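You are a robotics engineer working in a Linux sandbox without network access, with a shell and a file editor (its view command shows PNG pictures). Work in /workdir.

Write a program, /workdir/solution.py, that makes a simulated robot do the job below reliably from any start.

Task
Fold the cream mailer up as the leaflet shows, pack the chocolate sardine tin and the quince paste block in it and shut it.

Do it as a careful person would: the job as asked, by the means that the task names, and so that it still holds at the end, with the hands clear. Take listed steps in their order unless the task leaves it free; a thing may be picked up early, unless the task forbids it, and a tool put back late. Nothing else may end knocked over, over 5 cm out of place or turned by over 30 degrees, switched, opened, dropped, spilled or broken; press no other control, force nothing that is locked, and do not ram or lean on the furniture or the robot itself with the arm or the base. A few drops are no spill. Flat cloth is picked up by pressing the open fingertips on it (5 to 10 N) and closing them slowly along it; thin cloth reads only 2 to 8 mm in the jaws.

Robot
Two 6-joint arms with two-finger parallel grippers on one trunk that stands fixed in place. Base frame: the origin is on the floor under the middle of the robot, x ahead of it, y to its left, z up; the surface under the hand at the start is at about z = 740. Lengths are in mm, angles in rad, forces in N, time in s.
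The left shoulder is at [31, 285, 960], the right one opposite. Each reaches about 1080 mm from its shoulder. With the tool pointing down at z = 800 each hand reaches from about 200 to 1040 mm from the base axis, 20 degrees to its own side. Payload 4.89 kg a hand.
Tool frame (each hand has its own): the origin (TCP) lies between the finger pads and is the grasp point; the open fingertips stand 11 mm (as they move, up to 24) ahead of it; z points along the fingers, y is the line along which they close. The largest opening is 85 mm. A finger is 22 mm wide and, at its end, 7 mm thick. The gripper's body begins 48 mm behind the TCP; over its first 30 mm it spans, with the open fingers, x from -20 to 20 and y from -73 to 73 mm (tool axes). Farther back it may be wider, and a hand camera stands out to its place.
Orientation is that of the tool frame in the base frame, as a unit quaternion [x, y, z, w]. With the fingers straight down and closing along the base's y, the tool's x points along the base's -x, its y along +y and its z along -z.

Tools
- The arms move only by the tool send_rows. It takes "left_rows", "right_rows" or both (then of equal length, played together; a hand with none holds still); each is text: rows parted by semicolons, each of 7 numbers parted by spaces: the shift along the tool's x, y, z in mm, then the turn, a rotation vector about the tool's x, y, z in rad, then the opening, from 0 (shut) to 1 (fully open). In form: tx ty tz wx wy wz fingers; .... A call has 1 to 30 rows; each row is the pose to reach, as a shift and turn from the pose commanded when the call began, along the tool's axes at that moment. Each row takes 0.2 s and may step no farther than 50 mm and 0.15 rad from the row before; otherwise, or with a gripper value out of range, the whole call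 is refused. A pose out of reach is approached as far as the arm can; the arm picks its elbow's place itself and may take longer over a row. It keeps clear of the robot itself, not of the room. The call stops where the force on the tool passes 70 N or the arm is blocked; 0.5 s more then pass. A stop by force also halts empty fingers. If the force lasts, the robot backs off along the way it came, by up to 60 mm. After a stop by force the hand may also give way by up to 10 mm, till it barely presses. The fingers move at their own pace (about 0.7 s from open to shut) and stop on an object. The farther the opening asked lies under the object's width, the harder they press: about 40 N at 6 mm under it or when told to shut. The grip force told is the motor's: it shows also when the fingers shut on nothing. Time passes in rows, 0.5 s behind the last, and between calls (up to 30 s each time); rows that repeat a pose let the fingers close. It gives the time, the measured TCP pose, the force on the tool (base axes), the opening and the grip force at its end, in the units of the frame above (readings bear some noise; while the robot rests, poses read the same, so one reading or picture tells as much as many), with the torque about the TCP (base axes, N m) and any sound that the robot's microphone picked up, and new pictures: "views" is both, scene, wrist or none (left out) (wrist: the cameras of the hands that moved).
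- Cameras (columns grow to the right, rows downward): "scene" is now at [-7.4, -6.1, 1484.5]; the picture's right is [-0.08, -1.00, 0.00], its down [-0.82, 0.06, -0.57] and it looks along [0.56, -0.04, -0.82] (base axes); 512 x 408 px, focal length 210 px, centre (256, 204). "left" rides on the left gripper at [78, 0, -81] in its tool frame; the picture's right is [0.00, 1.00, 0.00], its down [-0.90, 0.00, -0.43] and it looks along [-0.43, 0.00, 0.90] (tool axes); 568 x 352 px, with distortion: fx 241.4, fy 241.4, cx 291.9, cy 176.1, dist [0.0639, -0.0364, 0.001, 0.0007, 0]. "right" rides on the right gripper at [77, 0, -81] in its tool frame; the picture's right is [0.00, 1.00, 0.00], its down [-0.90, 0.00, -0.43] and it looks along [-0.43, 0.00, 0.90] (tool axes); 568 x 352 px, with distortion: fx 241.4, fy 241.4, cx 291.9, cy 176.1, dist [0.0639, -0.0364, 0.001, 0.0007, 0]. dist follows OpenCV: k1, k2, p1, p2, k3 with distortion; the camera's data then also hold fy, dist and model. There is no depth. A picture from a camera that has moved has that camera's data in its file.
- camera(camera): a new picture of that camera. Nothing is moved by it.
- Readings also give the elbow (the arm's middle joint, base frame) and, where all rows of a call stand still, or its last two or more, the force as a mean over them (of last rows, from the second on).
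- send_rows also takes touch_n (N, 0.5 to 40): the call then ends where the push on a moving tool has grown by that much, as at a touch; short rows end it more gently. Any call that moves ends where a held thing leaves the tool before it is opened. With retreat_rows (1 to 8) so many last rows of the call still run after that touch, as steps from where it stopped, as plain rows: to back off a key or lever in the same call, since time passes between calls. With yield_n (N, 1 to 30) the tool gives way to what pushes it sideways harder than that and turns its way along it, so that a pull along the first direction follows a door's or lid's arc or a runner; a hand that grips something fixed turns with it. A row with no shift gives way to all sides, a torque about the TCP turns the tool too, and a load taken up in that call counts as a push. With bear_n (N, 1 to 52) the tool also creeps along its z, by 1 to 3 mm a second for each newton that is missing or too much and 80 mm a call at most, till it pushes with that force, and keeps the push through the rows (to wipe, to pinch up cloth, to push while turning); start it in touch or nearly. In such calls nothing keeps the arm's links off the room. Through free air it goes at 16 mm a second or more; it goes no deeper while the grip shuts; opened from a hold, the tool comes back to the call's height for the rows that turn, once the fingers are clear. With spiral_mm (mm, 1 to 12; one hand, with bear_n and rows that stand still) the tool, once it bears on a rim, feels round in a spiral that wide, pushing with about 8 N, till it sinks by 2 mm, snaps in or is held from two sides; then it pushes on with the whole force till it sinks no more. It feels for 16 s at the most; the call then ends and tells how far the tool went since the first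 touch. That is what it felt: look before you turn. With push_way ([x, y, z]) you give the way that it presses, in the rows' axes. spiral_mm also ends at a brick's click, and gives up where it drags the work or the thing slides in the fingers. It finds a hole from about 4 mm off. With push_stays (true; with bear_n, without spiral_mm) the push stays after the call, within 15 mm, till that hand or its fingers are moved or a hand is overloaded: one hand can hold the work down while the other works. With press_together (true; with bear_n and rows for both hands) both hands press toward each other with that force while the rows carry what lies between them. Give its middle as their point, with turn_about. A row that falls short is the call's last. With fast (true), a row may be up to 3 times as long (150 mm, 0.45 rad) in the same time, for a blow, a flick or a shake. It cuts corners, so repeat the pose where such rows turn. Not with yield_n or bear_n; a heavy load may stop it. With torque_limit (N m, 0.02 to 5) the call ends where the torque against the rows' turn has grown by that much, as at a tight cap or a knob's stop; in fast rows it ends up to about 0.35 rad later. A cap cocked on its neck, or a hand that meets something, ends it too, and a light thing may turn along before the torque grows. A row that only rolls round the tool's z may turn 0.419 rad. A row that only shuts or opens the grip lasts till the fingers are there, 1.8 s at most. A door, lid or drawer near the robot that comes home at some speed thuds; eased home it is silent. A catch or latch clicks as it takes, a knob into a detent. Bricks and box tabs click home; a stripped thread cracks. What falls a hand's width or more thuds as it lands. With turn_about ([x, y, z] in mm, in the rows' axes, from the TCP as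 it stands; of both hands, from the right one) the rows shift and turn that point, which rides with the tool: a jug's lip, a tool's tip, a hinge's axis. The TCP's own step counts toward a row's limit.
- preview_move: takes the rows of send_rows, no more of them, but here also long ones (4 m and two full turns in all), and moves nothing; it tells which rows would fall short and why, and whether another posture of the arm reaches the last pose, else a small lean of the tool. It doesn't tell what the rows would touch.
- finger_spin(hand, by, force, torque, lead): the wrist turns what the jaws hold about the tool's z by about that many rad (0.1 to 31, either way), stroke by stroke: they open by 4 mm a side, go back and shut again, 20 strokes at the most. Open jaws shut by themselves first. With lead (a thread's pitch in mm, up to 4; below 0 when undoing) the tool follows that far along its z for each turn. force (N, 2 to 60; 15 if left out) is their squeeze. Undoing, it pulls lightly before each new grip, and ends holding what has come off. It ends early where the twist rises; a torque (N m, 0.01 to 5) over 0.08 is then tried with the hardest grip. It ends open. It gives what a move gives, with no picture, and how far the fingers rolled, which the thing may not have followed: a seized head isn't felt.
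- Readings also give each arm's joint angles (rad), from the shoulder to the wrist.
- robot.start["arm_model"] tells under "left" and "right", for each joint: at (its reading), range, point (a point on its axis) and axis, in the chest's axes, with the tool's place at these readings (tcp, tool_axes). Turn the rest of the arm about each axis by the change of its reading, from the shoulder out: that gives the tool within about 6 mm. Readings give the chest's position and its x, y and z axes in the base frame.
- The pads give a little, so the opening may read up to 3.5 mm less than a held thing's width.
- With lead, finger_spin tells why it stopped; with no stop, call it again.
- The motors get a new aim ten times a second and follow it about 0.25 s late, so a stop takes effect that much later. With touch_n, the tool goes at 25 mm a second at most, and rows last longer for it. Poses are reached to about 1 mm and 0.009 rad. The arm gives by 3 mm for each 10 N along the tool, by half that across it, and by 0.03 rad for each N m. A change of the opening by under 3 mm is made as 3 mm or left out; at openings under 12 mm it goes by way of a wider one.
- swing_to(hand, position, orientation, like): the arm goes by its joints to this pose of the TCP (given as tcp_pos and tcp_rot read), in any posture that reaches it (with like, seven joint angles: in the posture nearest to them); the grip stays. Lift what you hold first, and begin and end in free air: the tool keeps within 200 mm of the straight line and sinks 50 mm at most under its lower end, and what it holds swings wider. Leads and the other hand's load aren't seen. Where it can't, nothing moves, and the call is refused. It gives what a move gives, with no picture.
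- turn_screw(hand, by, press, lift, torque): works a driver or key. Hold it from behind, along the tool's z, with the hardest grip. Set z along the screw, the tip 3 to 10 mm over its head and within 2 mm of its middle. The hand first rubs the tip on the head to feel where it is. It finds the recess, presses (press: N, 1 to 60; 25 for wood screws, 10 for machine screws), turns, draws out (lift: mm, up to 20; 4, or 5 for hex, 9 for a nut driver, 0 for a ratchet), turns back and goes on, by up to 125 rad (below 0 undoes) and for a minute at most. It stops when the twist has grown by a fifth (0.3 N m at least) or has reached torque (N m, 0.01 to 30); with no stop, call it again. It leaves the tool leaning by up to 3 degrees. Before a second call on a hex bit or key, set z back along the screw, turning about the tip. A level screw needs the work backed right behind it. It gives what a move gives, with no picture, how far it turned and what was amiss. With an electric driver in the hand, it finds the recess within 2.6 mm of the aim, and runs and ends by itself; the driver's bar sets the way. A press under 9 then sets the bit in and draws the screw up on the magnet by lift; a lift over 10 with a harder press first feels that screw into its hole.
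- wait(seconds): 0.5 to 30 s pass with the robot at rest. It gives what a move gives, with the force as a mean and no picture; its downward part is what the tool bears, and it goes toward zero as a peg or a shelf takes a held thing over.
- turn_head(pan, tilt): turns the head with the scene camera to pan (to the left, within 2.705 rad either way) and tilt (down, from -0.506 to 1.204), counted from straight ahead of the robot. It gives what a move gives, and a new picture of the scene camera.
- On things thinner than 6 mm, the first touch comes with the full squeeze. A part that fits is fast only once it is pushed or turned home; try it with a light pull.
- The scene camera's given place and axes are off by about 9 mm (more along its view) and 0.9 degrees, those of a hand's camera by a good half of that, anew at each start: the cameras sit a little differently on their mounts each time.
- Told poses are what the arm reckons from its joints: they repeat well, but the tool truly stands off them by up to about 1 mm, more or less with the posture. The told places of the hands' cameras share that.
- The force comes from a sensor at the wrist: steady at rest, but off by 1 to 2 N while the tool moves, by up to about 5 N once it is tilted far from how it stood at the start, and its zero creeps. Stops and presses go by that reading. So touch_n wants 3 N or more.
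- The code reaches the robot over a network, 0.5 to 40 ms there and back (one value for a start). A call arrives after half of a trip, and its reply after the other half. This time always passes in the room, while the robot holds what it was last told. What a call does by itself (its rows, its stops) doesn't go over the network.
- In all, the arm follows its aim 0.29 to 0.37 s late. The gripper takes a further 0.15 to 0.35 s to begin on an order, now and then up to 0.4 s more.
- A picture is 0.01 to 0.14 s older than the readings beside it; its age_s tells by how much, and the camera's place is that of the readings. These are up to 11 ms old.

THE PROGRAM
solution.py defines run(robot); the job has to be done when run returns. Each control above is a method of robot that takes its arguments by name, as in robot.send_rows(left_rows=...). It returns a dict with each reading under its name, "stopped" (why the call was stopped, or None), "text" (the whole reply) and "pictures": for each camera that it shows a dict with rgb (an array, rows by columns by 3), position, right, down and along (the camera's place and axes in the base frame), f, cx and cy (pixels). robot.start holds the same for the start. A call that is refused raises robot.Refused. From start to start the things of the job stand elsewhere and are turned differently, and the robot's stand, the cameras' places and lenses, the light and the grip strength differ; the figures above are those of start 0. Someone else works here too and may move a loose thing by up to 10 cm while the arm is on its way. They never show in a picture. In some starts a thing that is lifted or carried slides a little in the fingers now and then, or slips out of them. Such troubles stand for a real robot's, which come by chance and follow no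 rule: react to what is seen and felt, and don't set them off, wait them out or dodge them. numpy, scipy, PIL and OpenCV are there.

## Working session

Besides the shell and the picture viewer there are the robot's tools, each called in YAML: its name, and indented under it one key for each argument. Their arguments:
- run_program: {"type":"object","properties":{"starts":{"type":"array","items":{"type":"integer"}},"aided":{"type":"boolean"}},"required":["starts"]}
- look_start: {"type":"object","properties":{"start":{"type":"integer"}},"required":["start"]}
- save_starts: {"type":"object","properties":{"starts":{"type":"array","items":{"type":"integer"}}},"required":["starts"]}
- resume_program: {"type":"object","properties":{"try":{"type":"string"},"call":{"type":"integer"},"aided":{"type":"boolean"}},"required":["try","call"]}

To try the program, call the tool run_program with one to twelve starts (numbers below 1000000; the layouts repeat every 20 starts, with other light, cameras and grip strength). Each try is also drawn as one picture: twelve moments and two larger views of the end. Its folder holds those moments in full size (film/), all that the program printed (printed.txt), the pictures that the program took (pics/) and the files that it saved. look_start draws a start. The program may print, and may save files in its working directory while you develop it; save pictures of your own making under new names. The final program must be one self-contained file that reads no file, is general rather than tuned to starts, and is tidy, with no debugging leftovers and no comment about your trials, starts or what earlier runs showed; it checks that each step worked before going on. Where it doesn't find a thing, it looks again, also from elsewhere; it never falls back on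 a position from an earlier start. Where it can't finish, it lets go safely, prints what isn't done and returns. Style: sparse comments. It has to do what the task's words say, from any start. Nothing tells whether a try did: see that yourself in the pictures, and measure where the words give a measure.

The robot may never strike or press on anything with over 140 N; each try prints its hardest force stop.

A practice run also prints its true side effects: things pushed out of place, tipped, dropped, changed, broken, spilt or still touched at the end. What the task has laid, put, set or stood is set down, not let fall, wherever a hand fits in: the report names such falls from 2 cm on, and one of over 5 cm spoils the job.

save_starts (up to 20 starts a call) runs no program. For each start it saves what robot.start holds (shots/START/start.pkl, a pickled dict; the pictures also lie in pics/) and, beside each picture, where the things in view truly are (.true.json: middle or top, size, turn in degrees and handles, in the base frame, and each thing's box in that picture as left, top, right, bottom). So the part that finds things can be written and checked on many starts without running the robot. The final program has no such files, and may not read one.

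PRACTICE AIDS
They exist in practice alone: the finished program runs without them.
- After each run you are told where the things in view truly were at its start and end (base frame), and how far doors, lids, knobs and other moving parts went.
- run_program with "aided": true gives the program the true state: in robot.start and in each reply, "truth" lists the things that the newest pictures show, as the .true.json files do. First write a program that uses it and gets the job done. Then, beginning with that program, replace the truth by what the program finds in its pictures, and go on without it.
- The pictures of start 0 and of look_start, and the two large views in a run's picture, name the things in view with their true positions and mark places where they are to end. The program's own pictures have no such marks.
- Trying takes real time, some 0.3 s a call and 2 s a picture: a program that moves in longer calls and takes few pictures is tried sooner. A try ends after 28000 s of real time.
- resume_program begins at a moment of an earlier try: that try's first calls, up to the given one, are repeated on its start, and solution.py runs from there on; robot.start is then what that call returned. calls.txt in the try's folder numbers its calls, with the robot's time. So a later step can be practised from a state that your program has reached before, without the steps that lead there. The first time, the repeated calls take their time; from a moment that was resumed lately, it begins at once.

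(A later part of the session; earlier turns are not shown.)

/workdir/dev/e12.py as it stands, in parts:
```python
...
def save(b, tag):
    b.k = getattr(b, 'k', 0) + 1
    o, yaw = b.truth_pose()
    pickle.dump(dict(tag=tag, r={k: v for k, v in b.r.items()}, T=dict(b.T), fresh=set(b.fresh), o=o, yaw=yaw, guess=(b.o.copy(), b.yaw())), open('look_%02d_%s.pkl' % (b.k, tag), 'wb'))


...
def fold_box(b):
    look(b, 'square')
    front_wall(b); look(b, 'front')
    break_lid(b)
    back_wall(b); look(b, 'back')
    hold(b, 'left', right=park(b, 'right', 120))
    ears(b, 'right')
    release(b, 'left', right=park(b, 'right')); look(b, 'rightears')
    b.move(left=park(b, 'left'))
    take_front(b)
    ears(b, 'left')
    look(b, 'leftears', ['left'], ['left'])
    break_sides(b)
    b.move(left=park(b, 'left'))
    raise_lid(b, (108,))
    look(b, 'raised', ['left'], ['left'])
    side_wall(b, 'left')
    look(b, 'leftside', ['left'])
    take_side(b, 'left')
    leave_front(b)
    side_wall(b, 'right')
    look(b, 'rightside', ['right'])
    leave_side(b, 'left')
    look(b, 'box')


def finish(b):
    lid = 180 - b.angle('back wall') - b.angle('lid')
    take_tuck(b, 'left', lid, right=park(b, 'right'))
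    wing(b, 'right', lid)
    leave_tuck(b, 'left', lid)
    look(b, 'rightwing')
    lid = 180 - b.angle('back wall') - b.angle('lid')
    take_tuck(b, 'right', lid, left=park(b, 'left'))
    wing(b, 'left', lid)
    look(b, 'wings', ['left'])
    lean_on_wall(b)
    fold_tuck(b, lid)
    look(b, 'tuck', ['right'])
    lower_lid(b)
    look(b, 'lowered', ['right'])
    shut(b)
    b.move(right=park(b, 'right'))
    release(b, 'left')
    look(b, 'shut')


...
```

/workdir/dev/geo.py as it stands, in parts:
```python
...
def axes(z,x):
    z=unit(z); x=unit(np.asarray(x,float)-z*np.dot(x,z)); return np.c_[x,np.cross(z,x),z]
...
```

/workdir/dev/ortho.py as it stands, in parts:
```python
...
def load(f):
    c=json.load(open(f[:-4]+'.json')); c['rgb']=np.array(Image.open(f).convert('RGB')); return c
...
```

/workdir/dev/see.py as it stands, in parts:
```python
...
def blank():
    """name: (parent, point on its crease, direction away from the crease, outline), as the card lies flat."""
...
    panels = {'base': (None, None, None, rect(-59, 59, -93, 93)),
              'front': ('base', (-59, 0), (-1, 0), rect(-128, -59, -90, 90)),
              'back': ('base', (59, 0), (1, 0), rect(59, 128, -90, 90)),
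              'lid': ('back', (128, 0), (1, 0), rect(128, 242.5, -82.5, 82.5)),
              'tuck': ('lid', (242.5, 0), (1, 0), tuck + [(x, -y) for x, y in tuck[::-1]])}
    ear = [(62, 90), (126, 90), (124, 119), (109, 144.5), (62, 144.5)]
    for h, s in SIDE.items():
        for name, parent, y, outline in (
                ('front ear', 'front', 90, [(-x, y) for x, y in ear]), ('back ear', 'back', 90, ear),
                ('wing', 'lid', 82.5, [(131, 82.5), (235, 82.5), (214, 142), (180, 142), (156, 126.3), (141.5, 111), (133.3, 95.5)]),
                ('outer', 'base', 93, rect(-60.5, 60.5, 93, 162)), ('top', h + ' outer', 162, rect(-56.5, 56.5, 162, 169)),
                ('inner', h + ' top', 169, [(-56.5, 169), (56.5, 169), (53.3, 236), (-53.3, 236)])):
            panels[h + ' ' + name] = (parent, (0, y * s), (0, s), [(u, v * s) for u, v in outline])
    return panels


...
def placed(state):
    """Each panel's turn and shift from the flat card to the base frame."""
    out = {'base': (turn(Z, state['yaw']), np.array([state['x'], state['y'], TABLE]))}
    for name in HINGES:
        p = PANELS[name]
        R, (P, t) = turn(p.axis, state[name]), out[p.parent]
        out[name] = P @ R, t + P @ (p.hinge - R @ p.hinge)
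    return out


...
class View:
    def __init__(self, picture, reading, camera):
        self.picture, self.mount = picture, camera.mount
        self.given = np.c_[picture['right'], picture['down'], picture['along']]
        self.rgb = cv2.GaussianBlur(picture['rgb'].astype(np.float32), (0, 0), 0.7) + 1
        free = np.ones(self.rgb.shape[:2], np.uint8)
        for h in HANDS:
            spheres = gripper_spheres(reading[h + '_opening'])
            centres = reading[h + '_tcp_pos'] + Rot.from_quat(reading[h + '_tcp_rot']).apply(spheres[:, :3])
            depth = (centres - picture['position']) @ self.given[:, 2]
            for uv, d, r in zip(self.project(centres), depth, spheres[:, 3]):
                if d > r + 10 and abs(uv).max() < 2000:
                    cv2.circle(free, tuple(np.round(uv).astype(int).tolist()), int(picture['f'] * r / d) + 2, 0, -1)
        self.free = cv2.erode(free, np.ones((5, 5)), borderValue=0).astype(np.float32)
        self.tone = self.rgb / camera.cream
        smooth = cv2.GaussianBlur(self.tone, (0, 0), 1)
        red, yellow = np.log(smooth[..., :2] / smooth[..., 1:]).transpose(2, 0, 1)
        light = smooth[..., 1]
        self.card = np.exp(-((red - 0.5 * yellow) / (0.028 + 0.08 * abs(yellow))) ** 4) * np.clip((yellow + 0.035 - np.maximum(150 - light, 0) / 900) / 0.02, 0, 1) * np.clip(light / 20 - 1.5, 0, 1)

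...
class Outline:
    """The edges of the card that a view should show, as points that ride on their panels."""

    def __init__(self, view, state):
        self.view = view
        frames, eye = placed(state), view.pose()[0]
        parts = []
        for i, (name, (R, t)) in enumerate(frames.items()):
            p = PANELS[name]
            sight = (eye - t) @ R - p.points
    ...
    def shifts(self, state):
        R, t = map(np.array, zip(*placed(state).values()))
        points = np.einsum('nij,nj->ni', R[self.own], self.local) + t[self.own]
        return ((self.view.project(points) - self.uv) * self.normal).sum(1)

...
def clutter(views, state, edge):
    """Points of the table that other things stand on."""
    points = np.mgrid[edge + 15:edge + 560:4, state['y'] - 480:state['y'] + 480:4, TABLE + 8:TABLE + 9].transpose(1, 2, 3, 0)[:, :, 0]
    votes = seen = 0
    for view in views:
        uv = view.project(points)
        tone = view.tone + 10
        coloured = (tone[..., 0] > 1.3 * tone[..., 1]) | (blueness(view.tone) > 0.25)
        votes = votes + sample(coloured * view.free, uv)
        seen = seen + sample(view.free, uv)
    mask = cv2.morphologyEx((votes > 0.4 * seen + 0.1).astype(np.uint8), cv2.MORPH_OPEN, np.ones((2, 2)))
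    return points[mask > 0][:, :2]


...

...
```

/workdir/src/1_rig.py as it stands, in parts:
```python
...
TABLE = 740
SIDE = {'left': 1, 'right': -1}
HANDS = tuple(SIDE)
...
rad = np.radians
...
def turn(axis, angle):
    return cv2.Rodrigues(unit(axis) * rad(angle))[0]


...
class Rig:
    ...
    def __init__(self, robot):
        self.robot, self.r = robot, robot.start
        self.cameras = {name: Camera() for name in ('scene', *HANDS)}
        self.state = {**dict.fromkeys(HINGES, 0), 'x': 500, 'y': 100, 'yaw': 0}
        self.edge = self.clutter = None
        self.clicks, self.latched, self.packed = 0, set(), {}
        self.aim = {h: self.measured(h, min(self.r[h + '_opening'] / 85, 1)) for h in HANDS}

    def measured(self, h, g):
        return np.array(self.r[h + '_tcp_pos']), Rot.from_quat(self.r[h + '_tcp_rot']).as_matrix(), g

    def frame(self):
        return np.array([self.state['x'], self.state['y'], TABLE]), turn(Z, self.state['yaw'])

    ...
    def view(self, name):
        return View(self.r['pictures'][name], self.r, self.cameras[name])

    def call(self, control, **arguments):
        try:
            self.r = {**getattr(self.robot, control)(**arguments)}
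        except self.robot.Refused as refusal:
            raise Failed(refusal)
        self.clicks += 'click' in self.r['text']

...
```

```bash
cd /workdir && sed -i 's/self.r = {\*\*getattr(self.robot, control)(\*\*arguments)}/self.r = getattr(self.robot, control)(**arguments)/' src/1_rig.py && cat > src/2_see.py <<'E'

# ---------------------------------------------------------------- the card's shape

def rect(x0, x1, y0, y1):
    return [(x0, y0), (x1, y0), (x1, y1), (x0, y1)]


def blank():
    """name: (parent, point on its crease, direction away from the crease, outline), as the card lies flat."""
    tuck = [(242.5, 77.5), (285, 77.5), (295, 74.3), (302.3, 67), (305, 57)]
    ear = [(62, 90), (126, 90), (124, 119), (109, 144.5), (62, 144.5)]
    wing = [(131, 82.5), (235, 82.5), (214, 142), (180, 142), (156, 126.3), (141.5, 111), (133.3, 95.5)]
    panels = {'base': (None, None, None, rect(-59, 59, -93, 93)),
              'front': ('base', (-59, 0), (-1, 0), rect(-128, -59, -90, 90)),
              'back': ('base', (59, 0), (1, 0), rect(59, 128, -90, 90)),
              'lid': ('back', (128, 0), (1, 0), rect(128, 242.5, -82.5, 82.5)),
              'tuck': ('lid', (242.5, 0), (1, 0), tuck + [(x, -y) for x, y in tuck[::-1]])}
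    for h, s in SIDE.items():
        for name, parent, crease, outline in (
                ('front ear', 'front', 90, [(-x, y) for x, y in ear]),
                ('back ear', 'back', 90, ear),
                ('wing', 'lid', 82.5, wing),
                ('outer', 'base', 93, rect(-60.5, 60.5, 93, 162)),
                ('top', h + ' outer', 162, rect(-56.5, 56.5, 162, 169)),
                ('inner', h + ' top', 169, [(-56.5, 169), (56.5, 169), (53.3, 236), (-53.3, 236)])):
            panels[h + ' ' + name] = (parent, (0, crease * s), (0, s), [(x, y * s) for x, y in outline])
    return panels


class Panel:
    def __init__(self, parent, hinge, away, outline, children):
        self.parent = parent
        if parent:
            self.hinge, self.axis = np.array([*hinge, 1.5]), np.array([away[1], -away[0], 0.])
        self.corners = np.c_[np.array(outline, float), np.full(len(outline), 1.5)]
        sides = np.roll(self.corners, -1, 0) - self.corners
        lengths = np.linalg.norm(sides, axis=1)
        self.out = np.cross(sides, Z) / lengths[:, None]
        self.out *= np.sign((self.corners[0] - self.corners.mean(0)) @ self.out[0])
        self.limit = (self.corners * self.out).sum(1)
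        counts = np.maximum(lengths / 7, 1).astype(int)
        points = np.vstack([c + s * (np.arange(n)[:, None] + 0.5) / n for c, s, n in zip(self.corners, sides, counts)])
        own = np.ones(len(points), bool)
        for _, point, way, _ in children:
            own &= abs((points[:, :2] - point) @ way) > 0.1
        self.points, self.normals = points[own], np.repeat(self.out, counts, 0)[own]
        self.tangents = np.cross(Z, self.normals)
        self.crease = abs((self.points[:, :2] - hinge) @ away) < 0.1 if parent else np.zeros(own.sum(), bool)


PANELS = {name: Panel(*p, [c for c in blank().values() if c[0] == name]) for name, p in blank().items()}
HINGES = list(PANELS)[1:]
PLACE = ('x', 'y', 'yaw')


def placed(state):
    """Each panel's turn and shift from the flat card to the base frame."""
    frames = {'base': (turn(Z, state['yaw']), np.array([state['x'], state['y'], TABLE]))}
    for name in HINGES:
        p = PANELS[name]
        R, (P, t) = turn(p.axis, state[name]), frames[p.parent]
        frames[name] = P @ R, t + P @ (p.hinge - R @ p.hinge)
    return frames


# ---------------------------------------------------------------- seeing

class Camera:
    def __init__(self):
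        self.mount, self.cream = np.zeros(6), np.array([1.03, 1, 0.92])


def gripper_spheres(opening):
    w = opening / 2
    spheres = [(0, 0, -z, 46) for z in range(110, 330, 25)] + [(80, 0, -105, 34), (-45, 0, -105, 28)]
    for s in (1, -1):
        spheres += [(0, s * (w + 5), z, 15) for z in (14, 0, -14)] + [(0, 22 * s, -70, 30)]
        spheres += [(0, s * y, z, 23) for y, z in np.linspace((w + 12, -28), (50 + w / 4, -66), 5)]
    return np.array(spheres, float)


def sample(image, uv):
    shape = uv.shape[:-1] + image.shape[2:]
    if not uv.size:
        return np.zeros(shape)
    return cv2.remap(image, uv.astype(np.float32).reshape(-1, uv.shape[-2], 2), None, cv2.INTER_LINEAR).reshape(shape)


class View:
    """A picture, with maps of what the grippers leave free and of what has the card's colour."""

    def __init__(self, picture, reading, camera):
        self.picture, self.mount = picture, camera.mount
        self.given = np.c_[picture['right'], picture['down'], picture['along']]
        self.rgb = cv2.GaussianBlur(picture['rgb'].astype(np.float32), (0, 0), 0.7) + 1
        self.tone = self.rgb / camera.cream
        free, (eye, axes) = np.ones(self.rgb.shape[:2], np.uint8), self.pose()
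        for h in HANDS:
            spheres = gripper_spheres(reading[h + '_opening'])
            centres = reading[h + '_tcp_pos'] + Rot.from_quat(reading[h + '_tcp_rot']).apply(spheres[:, :3])
            for uv, depth, radius in zip(self.project(centres), (centres - eye) @ axes[:, 2], spheres[:, 3]):
                if depth > radius + 10 and abs(uv).max() < 2000:
                    cv2.circle(free, (round(uv[0]), round(uv[1])), int(picture['f'] * radius / depth) + 2, 0, -1)
        self.free = cv2.erode(free, np.ones((5, 5)), borderValue=0).astype(np.float32)
        # Shaded card grows warmer along one line of hue.
        r, g, b = np.moveaxis(cv2.GaussianBlur(self.tone, (0, 0), 1), 2, 0)
        red, yellow = np.log(r / g), np.log(g / b)
        on_line = np.exp(-((red - 0.5 * yellow) / (0.028 + 0.08 * abs(yellow))) ** 4)
        warm = np.clip((yellow + 0.035 - np.maximum(150 - g, 0) / 900) / 0.02, 0, 1)
        self.card = on_line * warm * np.clip(g / 20 - 1.5, 0, 1)

    def pose(self):
        return self.picture['position'] + self.given @ self.mount[:3], self.given @ cv2.Rodrigues(rad(self.mount[3:]))[0]

    def project(self, points):
        c, (eye, axes) = self.picture, self.pose()
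        q = (points - eye) @ axes
        z = np.maximum(q[..., 2], 1)
        x, y = q[..., 0] / z, q[..., 1] / z
        k = c.get('dist', [0] * 5)
        r = np.minimum(x * x + y * y, 2.2)
        s = 1 + r * (k[0] + r * (k[1] + r * k[4]))
        u = x * s + 2 * k[2] * x * y + k[3] * (r + 2 * x * x)
        v = y * s + 2 * k[3] * x * y + k[2] * (r + 2 * y * y)
        return np.stack([c['cx'] + c['f'] * u, c['cy'] + c.get('fy', c['f']) * v], -1) - 0.5

    def ground(self, uv, z):
        c, (eye, axes) = self.picture, self.pose()
        rays = np.c_[(uv - [c['cx'], c['cy']]) / c['f'], np.ones(len(uv))] @ axes.T
        return eye + rays * (z - eye[2]) / np.minimum(rays[:, 2:], -0.05)

    def covered(self, state):
        mask = np.zeros(self.free.shape, np.uint8)
        for name, (R, t) in placed(state).items():
            corners = np.clip(self.project(PANELS[name].corners @ R.T + t) * 8, -3e4, 3e4)
            cv2.fillPoly(mask, [corners.astype(np.int32)], 1, shift=3)
        return (mask > 0) & (self.free > 0)


def hidden(eye, points, frames, own, margin):
    out = np.zeros(len(points), bool)
    far = np.linalg.norm(points - eye, axis=1)
    for i, (name, (R, t)) in enumerate(frames.items()):
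        start, ray = (eye - t) @ R, (points - eye) @ R
        k = (1.5 - start[2]) / np.where(ray[:, 2] == 0, 1e-9, ray[:, 2])
        inside = ((start + k[:, None] * ray) @ PANELS[name].out.T < PANELS[name].limit + 1).all(1)
        out |= inside & (k > 0) & ((k - 1) * far < margin) & (own != i)
    return out


class Outline:
    """The edges of the card that a view should show, as points that ride on their panels."""

    def __init__(self, view, state):
        self.view = view
        frames, eye = placed(state), view.pose()[0]
        parts = []
        for i, (name, (R, t)) in enumerate(frames.items()):
            p = PANELS[name]
            sight = (eye - t) @ R - p.points
            local = p.points + np.where((sight * p.normals).sum(1) > 0, 0, 1.5 * np.sign(sight[:, 2]))[:, None] * Z
            flat = p.crease & (abs(state.get(name, 0)) < 35)
            parts.append((np.full(len(local), i), local, local @ R.T + t, p.normals @ R.T, p.tangents @ R.T, p.crease, flat))
        own, local, points, out, along, crease, flat = map(np.concatenate, zip(*parts))
        uv = view.project(points)
        seen = ~flat & (sample(view.free, uv) > 0.9) & ~hidden(eye, points, frames, own, -4)
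        seen &= crease | ~hidden(eye, points + 4 * out, frames, own, 2.5)
        self.own, self.local, self.points, self.out, self.uv = (v[seen] for v in (own, local, points, out, uv))
        tangent = view.project(self.points + along[seen]) - self.uv
        size = np.linalg.norm(tangent, axis=1) + 1e-9
        self.normal = tangent[:, ::-1] * [1, -1] / size[:, None]
        self.normal *= np.where(((view.project(self.points + self.out) - self.uv) * self.normal).sum(1) < 0, -1, 1)[:, None]
        # Edges that fall on the same line of the picture share its weight.
        across, beside = (abs(self.uv @ v.T - (self.uv * v).sum(1)) for v in (self.normal, tangent / size[:, None]))
        crowd = np.maximum(1 - beside / (7 * size), 0) * np.clip(2.5 - across / 2, 0, 1) * (self.normal @ self.normal.T) ** 2
        self.weight = np.minimum(size / 0.6, 1.5) * np.where(crease[seen], 0.5, 1) / np.maximum(crowd.sum(1), 1)

    def shifts(self, state):
        R, t = map(np.array, zip(*placed(state).values()))
        points = np.einsum('nij,nj->ni', R[self.own], self.local) + t[self.own]
        return ((self.view.project(points) - self.uv) * self.normal).sum(1)

    def contrast(self, reach):
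        """The picture's edge strength at each pixel across the outline."""
        line = self.uv[:, None] + self.normal[:, None] * np.arange(-reach - 3, reach + 2)[:, None]
        aside = (self.normal[:, ::-1] * [2, -2])[:, None]
        colour = sum(sample(self.view.rgb, line + k * aside) for k in (-1, 0, 1)) / 3
        change = (colour[:, 4:] - colour[:, 2:-2]) / (colour[:, 4:] + colour[:, 2:-2] + 40)
        grey = change.mean(2)
        strength = np.sqrt(grey ** 2 + 3 * ((change - grey[..., None]) ** 2).sum(2))
        return strength * np.clip((colour[:, :-4, 0] - 50) / 40, 0, 1)

    def peaks(self, reach):
        contrast = self.contrast(reach + 1)
        a, b, c = contrast[:, :-2], contrast[:, 1:-1], contrast[:, 2:]
        top = (b > a) & (b >= c)
        place = np.arange(-reach, reach + 1) - 0.3 + top * 0.5 * (c - a) / np.maximum(2 * b - a - c, 1e-6)
        return place, top * b ** 2 / (b ** 2 + 0.03 ** 2)


def fit(views, state, free, reaches):
    """Moves the free values, each (holder, key, spread), till the outlines lie on edges. Gives the share that do."""
    def values():
        return np.array([holder[key] for holder, key, _ in free], float)

    prior, stiff = values(), 1 / np.array([spread for _, _, spread in free]) ** 2
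    for reach in reaches:
        outlines = [Outline(view, state) for view in views]
        place, strength = map(np.vstack, zip(*(o.peaks(reach) for o in outlines)))
        weight = np.concatenate([o.weight for o in outlines])
        slope = []
        for holder, key, _ in free:
            holder[key] += 0.05
            slope.append(np.concatenate([o.shifts(state) for o in outlines]) / 0.05)
            holder[key] -= 0.05
        slope, step = np.array(slope), np.zeros(len(free))
        for width in np.geomspace(reach * 0.7, max(reach * 0.25, 0.7), 8):
            near = strength * np.exp(-0.5 * ((place - (step @ slope)[:, None]) / width) ** 2)
            near *= (weight / (near.sum(1) + 0.25))[:, None]
            pull = slope @ (near * place).sum(1) + stiff * (prior - values())
            step = np.linalg.solve((slope * near.sum(1)) @ slope.T + np.diag(stiff), pull)
        for (holder, key, _), change in zip(free, step):
            holder[key] += change
    return near.sum() / (weight.sum() + 3)


def adjust(views, state, reaches, loose=()):
    return fit(views, state, [(state, k, 10) for k in PLACE] + [(state, k, 3) for k in loose], reaches)


def score(views, state):
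    total = 0
    for view in views:
        o = Outline(view, state)
        edge = (o.contrast(2) * [0.4, 0.85, 1, 0.85, 0.4]).max(1) ** 2
        total += o.weight @ (edge / (edge + 0.045 ** 2) - 0.35) + (view.card[view.covered(state)] - 0.45).sum() / 25
    return total


def search(views, state, reach=120, swing=32, step=12):
    """The card's best place near the given one; its creases stay as they are."""
    shifts = np.mgrid[-reach:reach + 1:step, -reach:reach + 1:step, 0:1].reshape(3, -1).T
    yaws = state['yaw'] + np.arange(-swing, swing + 1, 4)
    total = np.zeros((len(yaws), len(shifts)))
    for view in views:
        light = cv2.GaussianBlur(np.log(view.rgb[..., 0] + 25) + 0.3 * view.card, (0, 0), 1.5)
        for i, yaw in enumerate(yaws):
            o = Outline(view, {**state, 'yaw': yaw})
            inner, outer = (view.project(shifts[:, None] + (o.points + d * o.out)[::3]) for d in (-9, 9))
            drop = np.clip(sample(light, inner) - sample(light, outer), -0.5, 0.5)
            total[i] += (drop * sample(view.free, inner) * sample(view.free, outer)).sum(1)
    places = [dict(state)]
    for _ in range(3):
        i, j = np.unravel_index(total.argmax(), total.shape)
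        places.append({**state, 'x': state['x'] + shifts[j, 0], 'y': state['y'] + shifts[j, 1], 'yaw': yaws[i]})
        total[np.ix_(abs(yaws - yaws[i]) < 9, np.linalg.norm(shifts - shifts[j], axis=1) < 20)] = -np.inf
    for place in places:
        adjust(views, place, (9, 5, 3))
    return max(places, key=lambda place: score(views, place))


def locate(views, guess, loose):
    """The card's place and the angles of the loose creases, from a guess at them: (score, match, state)."""
    state = search(views, guess)
    for span, step in ((36, 4), (9, 3)):
        for name in loose:
            angles = state[name] + np.arange(-span, span + 1, step)
            state[name] = max(angles, key=lambda a: score(views, {**state, name: a}) - 0.1 * abs(a - state[name]))
        match = adjust(views, state, (6, 4, 3), loose)
    return score(views, state), match, state


def calibrate(readings, cameras, state):
    """The flat card shows how the hands' cameras sit on their mounts, and how they render its colour."""
    free = [(state, k, 20) for k in PLACE]
    free += [(cameras[h].mount, i, spread) for h in HANDS for i, spread in enumerate((5, 5, 10, 0.6, 0.6, 0.6))]
    for reaches in ((14, 8, 4), (3, 3, 3)):
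        views = [View(r['pictures'][h], r, cameras[h]) for r in readings for h in HANDS]
        match = fit(views, state, free, reaches)
    for i, h in enumerate(HANDS):
        colour = np.vstack([view.rgb[view.covered(state)] for view in views[i::2]])
        cameras[h].cream = np.median(colour / colour[:, 1:2], 0)
    return match


def redness(tone):
    return np.log(tone + 6) @ [1, -2, 1]


def blueness(tone):
    return np.log(tone + 15) @ [-0.5, -0.5, 1]


def table_edge(views, state):
    """The table's near edge, where its green begins: a point on it and its turn."""
    x, y = np.mgrid[-330:-50:2, -330:331:6]
    lines = []
    for yaw in np.arange(-12, 12.1, 0.5):
        points = np.dstack([state['x'] + x - y * np.tan(rad(yaw)), state['y'] + y, np.full(x.shape, TABLE)])
        rise = 0
        for view in views:
            uv = view.project(points)
            green, valid = np.log(sample(view.tone, uv) + 10) @ [-1, 1, 0], sample(view.free * (1 - view.card), uv)
            rise = rise + (np.clip(green[3:] - green[:-3], -0.08, 0.08) * valid[3:] * valid[:-3]).mean(1)
        rise = np.convolve(rise, [1, 1, 1], 'same')
        lines.append((rise.max(), state['x'] + x[rise.argmax(), 0] + 3, yaw))
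    _, x, yaw = max(lines)
    return np.array([x, state['y'], TABLE]), yaw


def clutter(views, edge):
    """Points of the table that other things stand on."""
    x, y = np.mgrid[15:560:4, -480:480:4]
    points = edge + np.dstack([x, y, np.full(x.shape, 8)])
    votes = seen = 0
    for view in views:
        uv = view.project(points)
        coloured = (view.tone[..., 0] > 1.3 * view.tone[..., 1] + 3) | (blueness(view.tone) > 0.25)
        votes, seen = votes + sample(coloured * view.free, uv), seen + sample(view.free, uv)
    return points[cv2.morphologyEx((votes > 0.4 * seen + 0.1).astype(np.uint8), cv2.MORPH_OPEN, np.ones((2, 2))) > 0]


AROUND = np.array([(np.cos(a), np.sin(a)) for a in rad(np.arange(5, 360, 10))])


class Item:
    """A flat block, 21 mm thick. Its place is x, y, the height of its foot and the bearing of its long side."""

    def __init__(self, name, length, width, corner, colour, level):
        self.name, self.length, self.width, self.colour, self.level = name, length, width, colour, level
        ring = np.sign(AROUND) * [length / 2 - corner, width / 2 - corner] + corner * AROUND
        self.shape = np.vstack([np.c_[ring, np.full(len(ring), z)] for z in (2, 19)])

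    def body(self, place):
        return self.shape @ turn(Z, place[3]).T + place[:3]

    def find(self, view, z):
        """The place of the patch that has the item's colour and outline, its foot near this height; else None."""
        mask = cv2.morphologyEx((self.colour(view.tone) > self.level).astype(np.uint8), cv2.MORPH_CLOSE, np.ones((5, 5)))
        found = []
        for contour in cv2.findContours(mask, cv2.RETR_EXTERNAL, cv2.CHAIN_APPROX_NONE)[0]:
            pixels = contour[:, 0].astype(float)
            (x, y), size, yaw = cv2.minAreaRect(view.ground(pixels, z + 15)[:, :2].astype(np.float32))
            if 0.6 < max(size) / self.length < 1.6 and 0.6 < min(size) / self.width < 2:
                extent = (pixels @ AROUND.T).max(0) + 0.7
                scale = view.picture['f'] / np.linalg.norm(view.pose()[0] - [x, y, z])

                def misfit(place):
                    return np.r_[((view.project(self.body(place)) @ AROUND.T).max(0) - extent) / scale, 0.6 * (place[2] - z)]

                best = least_squares(misfit, [x, y, z, yaw + 90 * (size[0] < size[1])], loss='soft_l1')
                found.append((abs(best.fun).mean(), best.x))
        error, place = min(found, key=lambda f: f[0], default=(np.inf, None))
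        return place if error < 3.5 else None


QUINCE = Item('quince paste block', 85, 55, 2, redness, 0.33)
TIN = Item('chocolate sardine tin', 106, 58, 12, blueness, 0.18)

E
cat > dev/vt.py <<'E'
import sys, glob, pickle, time, numpy as np, cv2
from PIL import Image
for f in sorted(glob.glob('/workdir/src/*.py')): exec(compile(open(f).read(),f,'exec'))
def fmt(v, k=1): return '[' + ' '.join('%.*f' % (k, x) for x in v) + ']'
NAMES={'front':'front wall','back':'back wall','lid':'lid','tuck':'tuck flap'}
for h in HANDS: NAMES.update({h+' front ear':h+' front ear',h+' back ear':h+' back ear',h+' wing':h+' lid wing',h+' outer':h+' outer wall',h+' top':h+' wall top',h+' inner':h+' inner wall'})
def looks(run): return [pickle.load(open(f,'rb')) for f in sorted(glob.glob('/workdir/runs/%s/look_*.pkl'%run))]
def truth(d):
    s={k:d['T'].get('cream mailer '+v,{}).get('now',0) for k,v in NAMES.items()}; s.update(x=d['o'][0],y=d['o'][1],yaw=d['yaw']); return s
def draw(v,state,k=2):
    im=cv2.resize(np.clip(v.rgb*(0.5+0.5*v.free[...,None]),0,255).astype(np.uint8),None,fx=k,fy=k,interpolation=cv2.INTER_CUBIC); o=Outline(v,state)
    for p,r in zip(o.uv,o.contrast(1).max(1)): cv2.circle(im,tuple(np.round((p+.5)*k-.5).astype(int).tolist()),1,(0,0,255) if r>.04 else (255,0,0),-1)
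    return im
def sheet(ims,n,f='/tmp/m.png'):
    ims=list(ims)
    while len(ims)%n: ims.append(ims[0]*0)
    Image.fromarray(np.vstack([np.hstack(ims[i:i+n]) for i in range(0,len(ims),n)])).save(f)
def calibrated(run):
    L=looks(run); cams={h:Camera() for h in HANDS}; calibrate([d['r'] for d in L[1:4]],cams,truth(L[3]))
    return L,cams
def views(d,mount): return [View(p,d['r'],mount[h]) for h,p in d['r']['pictures'].items() if h in HANDS]
def short(k): return ''.join(w[0] for w in k.split()) if ' ' in k else k
def diff(s,T,lim=3): return fmt([s[k]-T[k] for k in ('x','y','yaw')])+' '+' '.join('%s%+.0f'%(short(k),s[k]-T[k]) for k in HINGES if abs(s[k]-T[k])>lim)
E
cat > /tmp/b.py <<'E'
exec(open('/workdir/dev/vt.py').read())
rng=np.random.default_rng(1)
side=lambda h:[h+' outer',h+' top',h+' inner']
LOOSE={'square':[],'front':['front'],'back':['back','lid','left back ear','right back ear'],'rightears':['front','back','lid','right front ear','right back ear'],'box':['lid'],'packed':['lid'],'rightwing':['lid','right wing'],'shut':['lid']}
for run in sys.argv[1:]:
    L,cams=calibrated(run); print(run); n=0
    for d in L[4:]:
        if d['tag']=='held':
            it=(QUINCE,TIN)[n]; n+=1; v=views(d,cams)[0]; T=d['T'][it.name]; p=it.find(v,T['foot_top_z'][0]); print('  held',p if p is None else fmt(p[:3]-T['centre']+10.5*Z))
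        if d['tag'] not in LOOSE: continue
        loose=LOOSE[d['tag']]; T=truth(d); V=views(d,cams); txt=''; t0=time.time()
        for far in (4,100,100):
            a=rng.uniform(0,6.3); g={**T,**{k:T[k]+rng.uniform(-12,12) for k in loose}}; g['x']+=far*np.cos(a); g['y']+=far*np.sin(a); g['yaw']+=rng.uniform(-1,1)*far/4
            sc,q,s=locate(V,g,loose); txt+=' | q%.2f %s'%(q,diff(s,T,4))
        print('  %-9s'%d['tag'],txt,'%.1fs'%((time.time()-t0)/3))
E
python3 /tmp/b.py 044_start12 > /tmp/o1 & python3 /tmp/b.py 045_start11 045_start13 > /tmp/o2; wait; cat /tmp/o1 /tmp/o2
```

```text
044_start12
  square     | q0.74 [-0.5 -0.8 0.1]  | q0.74 [-0.5 -0.8 0.1]  | q0.74 [-0.5 -0.8 0.1]  0.3s
  front      | q0.73 [-1.0 -0.8 -0.0]  | q0.73 [-1.0 -0.8 -0.0]  | q0.73 [-1.0 -0.8 -0.0]  0.6s
  back       | q0.72 [-0.6 -0.6 -0.0]  | q0.72 [-0.6 -0.6 -0.0]  | q0.72 [-0.6 -0.6 -0.0]  1.4s
  rightears  | q0.72 [-0.8 -0.5 0.0]  | q0.72 [-0.8 -0.5 0.0]  | q0.72 [-0.8 -0.5 0.1]  1.6s
  box        | q0.70 [-0.4 -1.0 0.3]  | q0.71 [-0.4 -1.1 0.3]  | q0.70 [-0.4 -1.0 0.3]  0.7s
  held [2.6 -0.5 -2.3]
  held [-0.2 3.3 -0.8]
  packed     | q0.48 [2.7 -1.1 0.9]  | q0.71 [-0.8 -0.8 0.3]  | q0.71 [-0.8 -0.8 0.3]  0.7s
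  rightwing  | q0.69 [-1.5 -0.4 -0.3]  | q0.69 [-1.5 -0.4 -0.3]  | q0.68 [-1.5 -0.4 -0.3]  0.9s
  shut       | q0.66 [-0.6 -0.7 0.0]  | q0.66 [-0.6 -0.7 0.0]  | q0.66 [-0.6 -0.7 0.0]  0.6s
045_start11
  square     | q0.76 [1.3 0.7 0.3]  | q0.76 [1.3 0.7 0.3]  | q0.76 [1.3 0.7 0.3]  0.3s
  front      | q0.75 [1.2 -0.2 0.5]  | q0.75 [1.2 -0.2 0.5]  | q0.75 [1.2 -0.2 0.5]  0.6s
  back       | q0.73 [1.6 1.0 0.2]  | q0.73 [1.6 1.0 0.2]  | q0.73 [1.6 1.0 0.2]  1.3s
  rightears  | q0.73 [1.0 0.7 0.4]  | q0.73 [1.0 0.7 0.4]  | q0.73 [1.0 0.7 0.4]  1.6s
  box        | q0.66 [0.8 0.8 0.1]  | q0.65 [0.8 0.6 0.2]  | q0.65 [0.8 0.8 0.1]  0.6s
  held [3.9 -0.1 -4.4]
  held [1.0 3.2 -1.6]
  packed     | q0.67 [0.6 0.8 0.1]  | q0.68 [0.7 0.9 0.1]  | q0.68 [0.6 0.9 0.1]  0.6s
  rightwing  | q0.66 [0.8 0.7 0.1]  | q0.66 [0.8 0.7 0.1]  | q0.66 [0.8 0.8 0.1]  0.8s
  shut       | q0.67 [0.7 0.3 0.6]  | q0.67 [0.7 0.3 0.6]  | q0.67 [0.7 0.3 0.6]  0.6s
045_start13
  square     | q0.76 [0.1 -0.7 0.2]  | q0.76 [0.1 -0.7 0.2]  | q0.76 [0.1 -0.7 0.2]  0.3s
  front      | q0.76 [0.5 -0.5 -0.0]  | q0.76 [0.5 -0.5 -0.0]  | q0.76 [0.5 -0.5 -0.0]  0.6s
  back       | q0.74 [0.4 -0.5 -0.2]  | q0.74 [0.4 -0.5 -0.2]  | q0.74 [0.4 -0.5 -0.2]  1.3s
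  rightears  | q0.74 [-0.2 -0.6 -0.1]  | q0.74 [-0.2 -0.6 -0.1]  | q0.74 [-0.2 -0.6 -0.1]  1.6s
```

```bash
cd /workdir && ls && ls src dev && cat mk.sh && cat src/1_rig.py
```

```text
dev
dump.py
dump2.py
lg.py
mk.sh
mont.py
nt.sh
pics
runs
shots
solution.py
src
start0
dev:
chain.py
dry.py
e1.py
e10.py
e11.py
e12.py
e13.py
e2.py
e3.py
e4.py
e5.py
e6.py
e7.py
e8.py
e9.py
g1.py
g10.py
g11.py
g12.py
g13.py
g2.py
g3.py
g4.py
g5.py
g6.py
g7.py
g8.py
g9.py
geo.py
job.py
job_043.py
job_old27.py
lib.py
ortho.py
replay.py
s1.py
see.py
vt.py

src:
1_rig.py
2_see.py
#!/bin/bash
cat "$@" > /workdir/solution.py
"""Folds the mailer from its flat blank, packs the quince block and the tin, and shuts the lid.

Card frame: origin on the table under the middle of the box's floor, x toward the lid, y to the left.
Lengths are in mm and angles in degrees; a crease's angle is 0 where the card lies flat.
"""
import cv2
import numpy as np
from scipy.optimize import least_squares
from scipy.spatial.transform import Rotation as Rot

TABLE = 740
SIDE = {'left': 1, 'right': -1}
HANDS = tuple(SIDE)
X, Y, Z = np.eye(3)
rad = np.radians


class Failed(Exception):
    pass


def unit(v):
    return np.asarray(v, float) / np.linalg.norm(v)


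def ramp(v, a, b):
    return float(np.clip((v - a) / (b - a), 0, 1))


def turn(axis, angle):
    return cv2.Rodrigues(unit(axis) * rad(angle))[0]


# ---------------------------------------------------------------- moving

def hand(lean_x, lean_y, camera=180):
    """Fingers down, the wrist leaning toward +x and +y, the hand's camera at that bearing."""
    down = turn(Z, camera) @ np.diag([1., -1, -1])
    lean = np.hypot(lean_x, lean_y)
    return turn([-lean_y, lean_x, 0], lean) @ down if lean else down


def tip_ahead(g):
    return 11 + 0.92 * (np.sqrt(57.15 ** 2 - (42.5 * g - 4.9) ** 2) - 43)


def rotation(a, b):
    return Rot.from_matrix(a[1].T @ b[1]).as_rotvec()


def rows_needed(a, b, step):
    height = a[0][2] + a[1][2, 2] * tip_ahead(a[2]) - TABLE
    sinking = (a[0][2] - b[0][2]) / max(11, height - 95)
    return int(max(np.linalg.norm(b[0] - a[0]) / step, np.linalg.norm(rotation(a, b)) / 0.14, sinking) - 1e-6) + 1


def between(a, b, k):
    return a[0] + (b[0] - a[0]) * k, a[1] @ Rot.from_rotvec(rotation(a, b) * k).as_matrix(), a[2] + (b[2] - a[2]) * k


def gripping(pose, g):
    return pose[0], pose[1], g


class Rig:
    """The robot and what it knows. A pose is (TCP, tool axes, opening) in the base frame."""

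    def __init__(self, robot):
        self.robot, self.r = robot, robot.start
        self.cameras = {name: Camera() for name in ('scene', *HANDS)}
        self.state = {**dict.fromkeys(HINGES, 0), 'x': 500, 'y': 100, 'yaw': 0}
        self.edge = self.clutter = None
        self.clicks, self.latched, self.packed = 0, set(), {}
        self.aim = {h: self.measured(h, min(self.r[h + '_opening'] / 85, 1)) for h in HANDS}

    def measured(self, h, g):
        return np.array(self.r[h + '_tcp_pos']), Rot.from_quat(self.r[h + '_tcp_rot']).as_matrix(), g

    def frame(self):
        return np.array([self.state['x'], self.state['y'], TABLE]), turn(Z, self.state['yaw'])

    def at(self, tip, R, g=0):
        """The pose that puts the fingertips at this point of the card frame."""
        origin, M = self.frame()
        return origin + M @ (tip - R[:, 2] * tip_ahead(g)), M @ R, g

    def on_card(self, point):
        origin, M = self.frame()
        return (point - origin) @ M

    def tip(self, h):
        p, R, g = self.measured(h, self.aim[h][2])
        return self.on_card(p + R[:, 2] * tip_ahead(g))

    def force(self, h):
        return np.array(self.r.get(h + '_mean force', self.r[h + '_contact_force'])) @ self.frame()[1]

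    def view(self, name):
        return View(self.r['pictures'][name], self.r, self.cameras[name])

    def call(self, control, **arguments):
        try:
            self.r = getattr(self.robot, control)(**arguments)
        except self.robot.Refused as refusal:
            raise Failed(refusal)
        self.clicks += 'click' in self.r['text']

    def wait(self, seconds):
        self.call('wait', seconds=seconds)

    def move(self, step=45, rest=0, views='none', touch=None, **paths):
        """Takes each hand through its poses, slowly where it sinks near the work. Tells whether a touch ended it."""
        paths = {h: [p] if isinstance(p, tuple) else p for h, p in paths.items()}
        rows, last = [], self.aim
        for i in range(max(map(len, paths.values()))):
            goal, n = {h: p[min(i, len(p) - 1)] for h, p in paths.items()}, 2
            while n > 1:
                n = max(rows_needed(last[h], goal[h], step) for h in paths)
                last = {h: between(last[h], goal[h], 1 / n) for h in paths}
                rows.append(last)
        rows += [last] * rest
        while rows:
            n = next((i for i, row in enumerate(rows[:30]) if any(np.linalg.norm(rotation(self.aim[h], row[h])) > 2.6 for h in paths)), 30)
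            part, rows = rows[:n], rows[n:]
            arguments = {'touch_n': touch} if touch else {}
            for h in paths:
                start = self.aim[h]
                numbers = [np.r_[(row[h][0] - start[0]) @ start[1], rotation(start, row[h]), row[h][2]] for row in part]
                arguments[h + '_rows'] = ';'.join(' '.join('%.4f' % v for v in row) for row in numbers)
            self.call('send_rows', views='none' if rows else views, **arguments)
            self.aim.update(part[-1])
            stopped, short = self.r['stopped'], 'out of reach' in self.r['text']
            if stopped or short:
                self.aim.update({h: self.measured(h, self.aim[h][2]) for h in (HANDS if stopped else paths)})
                if short or not touch or 'left the tool' in stopped:
                    raise Failed(stopped or 'a pose is out of reach')
                return True
        return False
```

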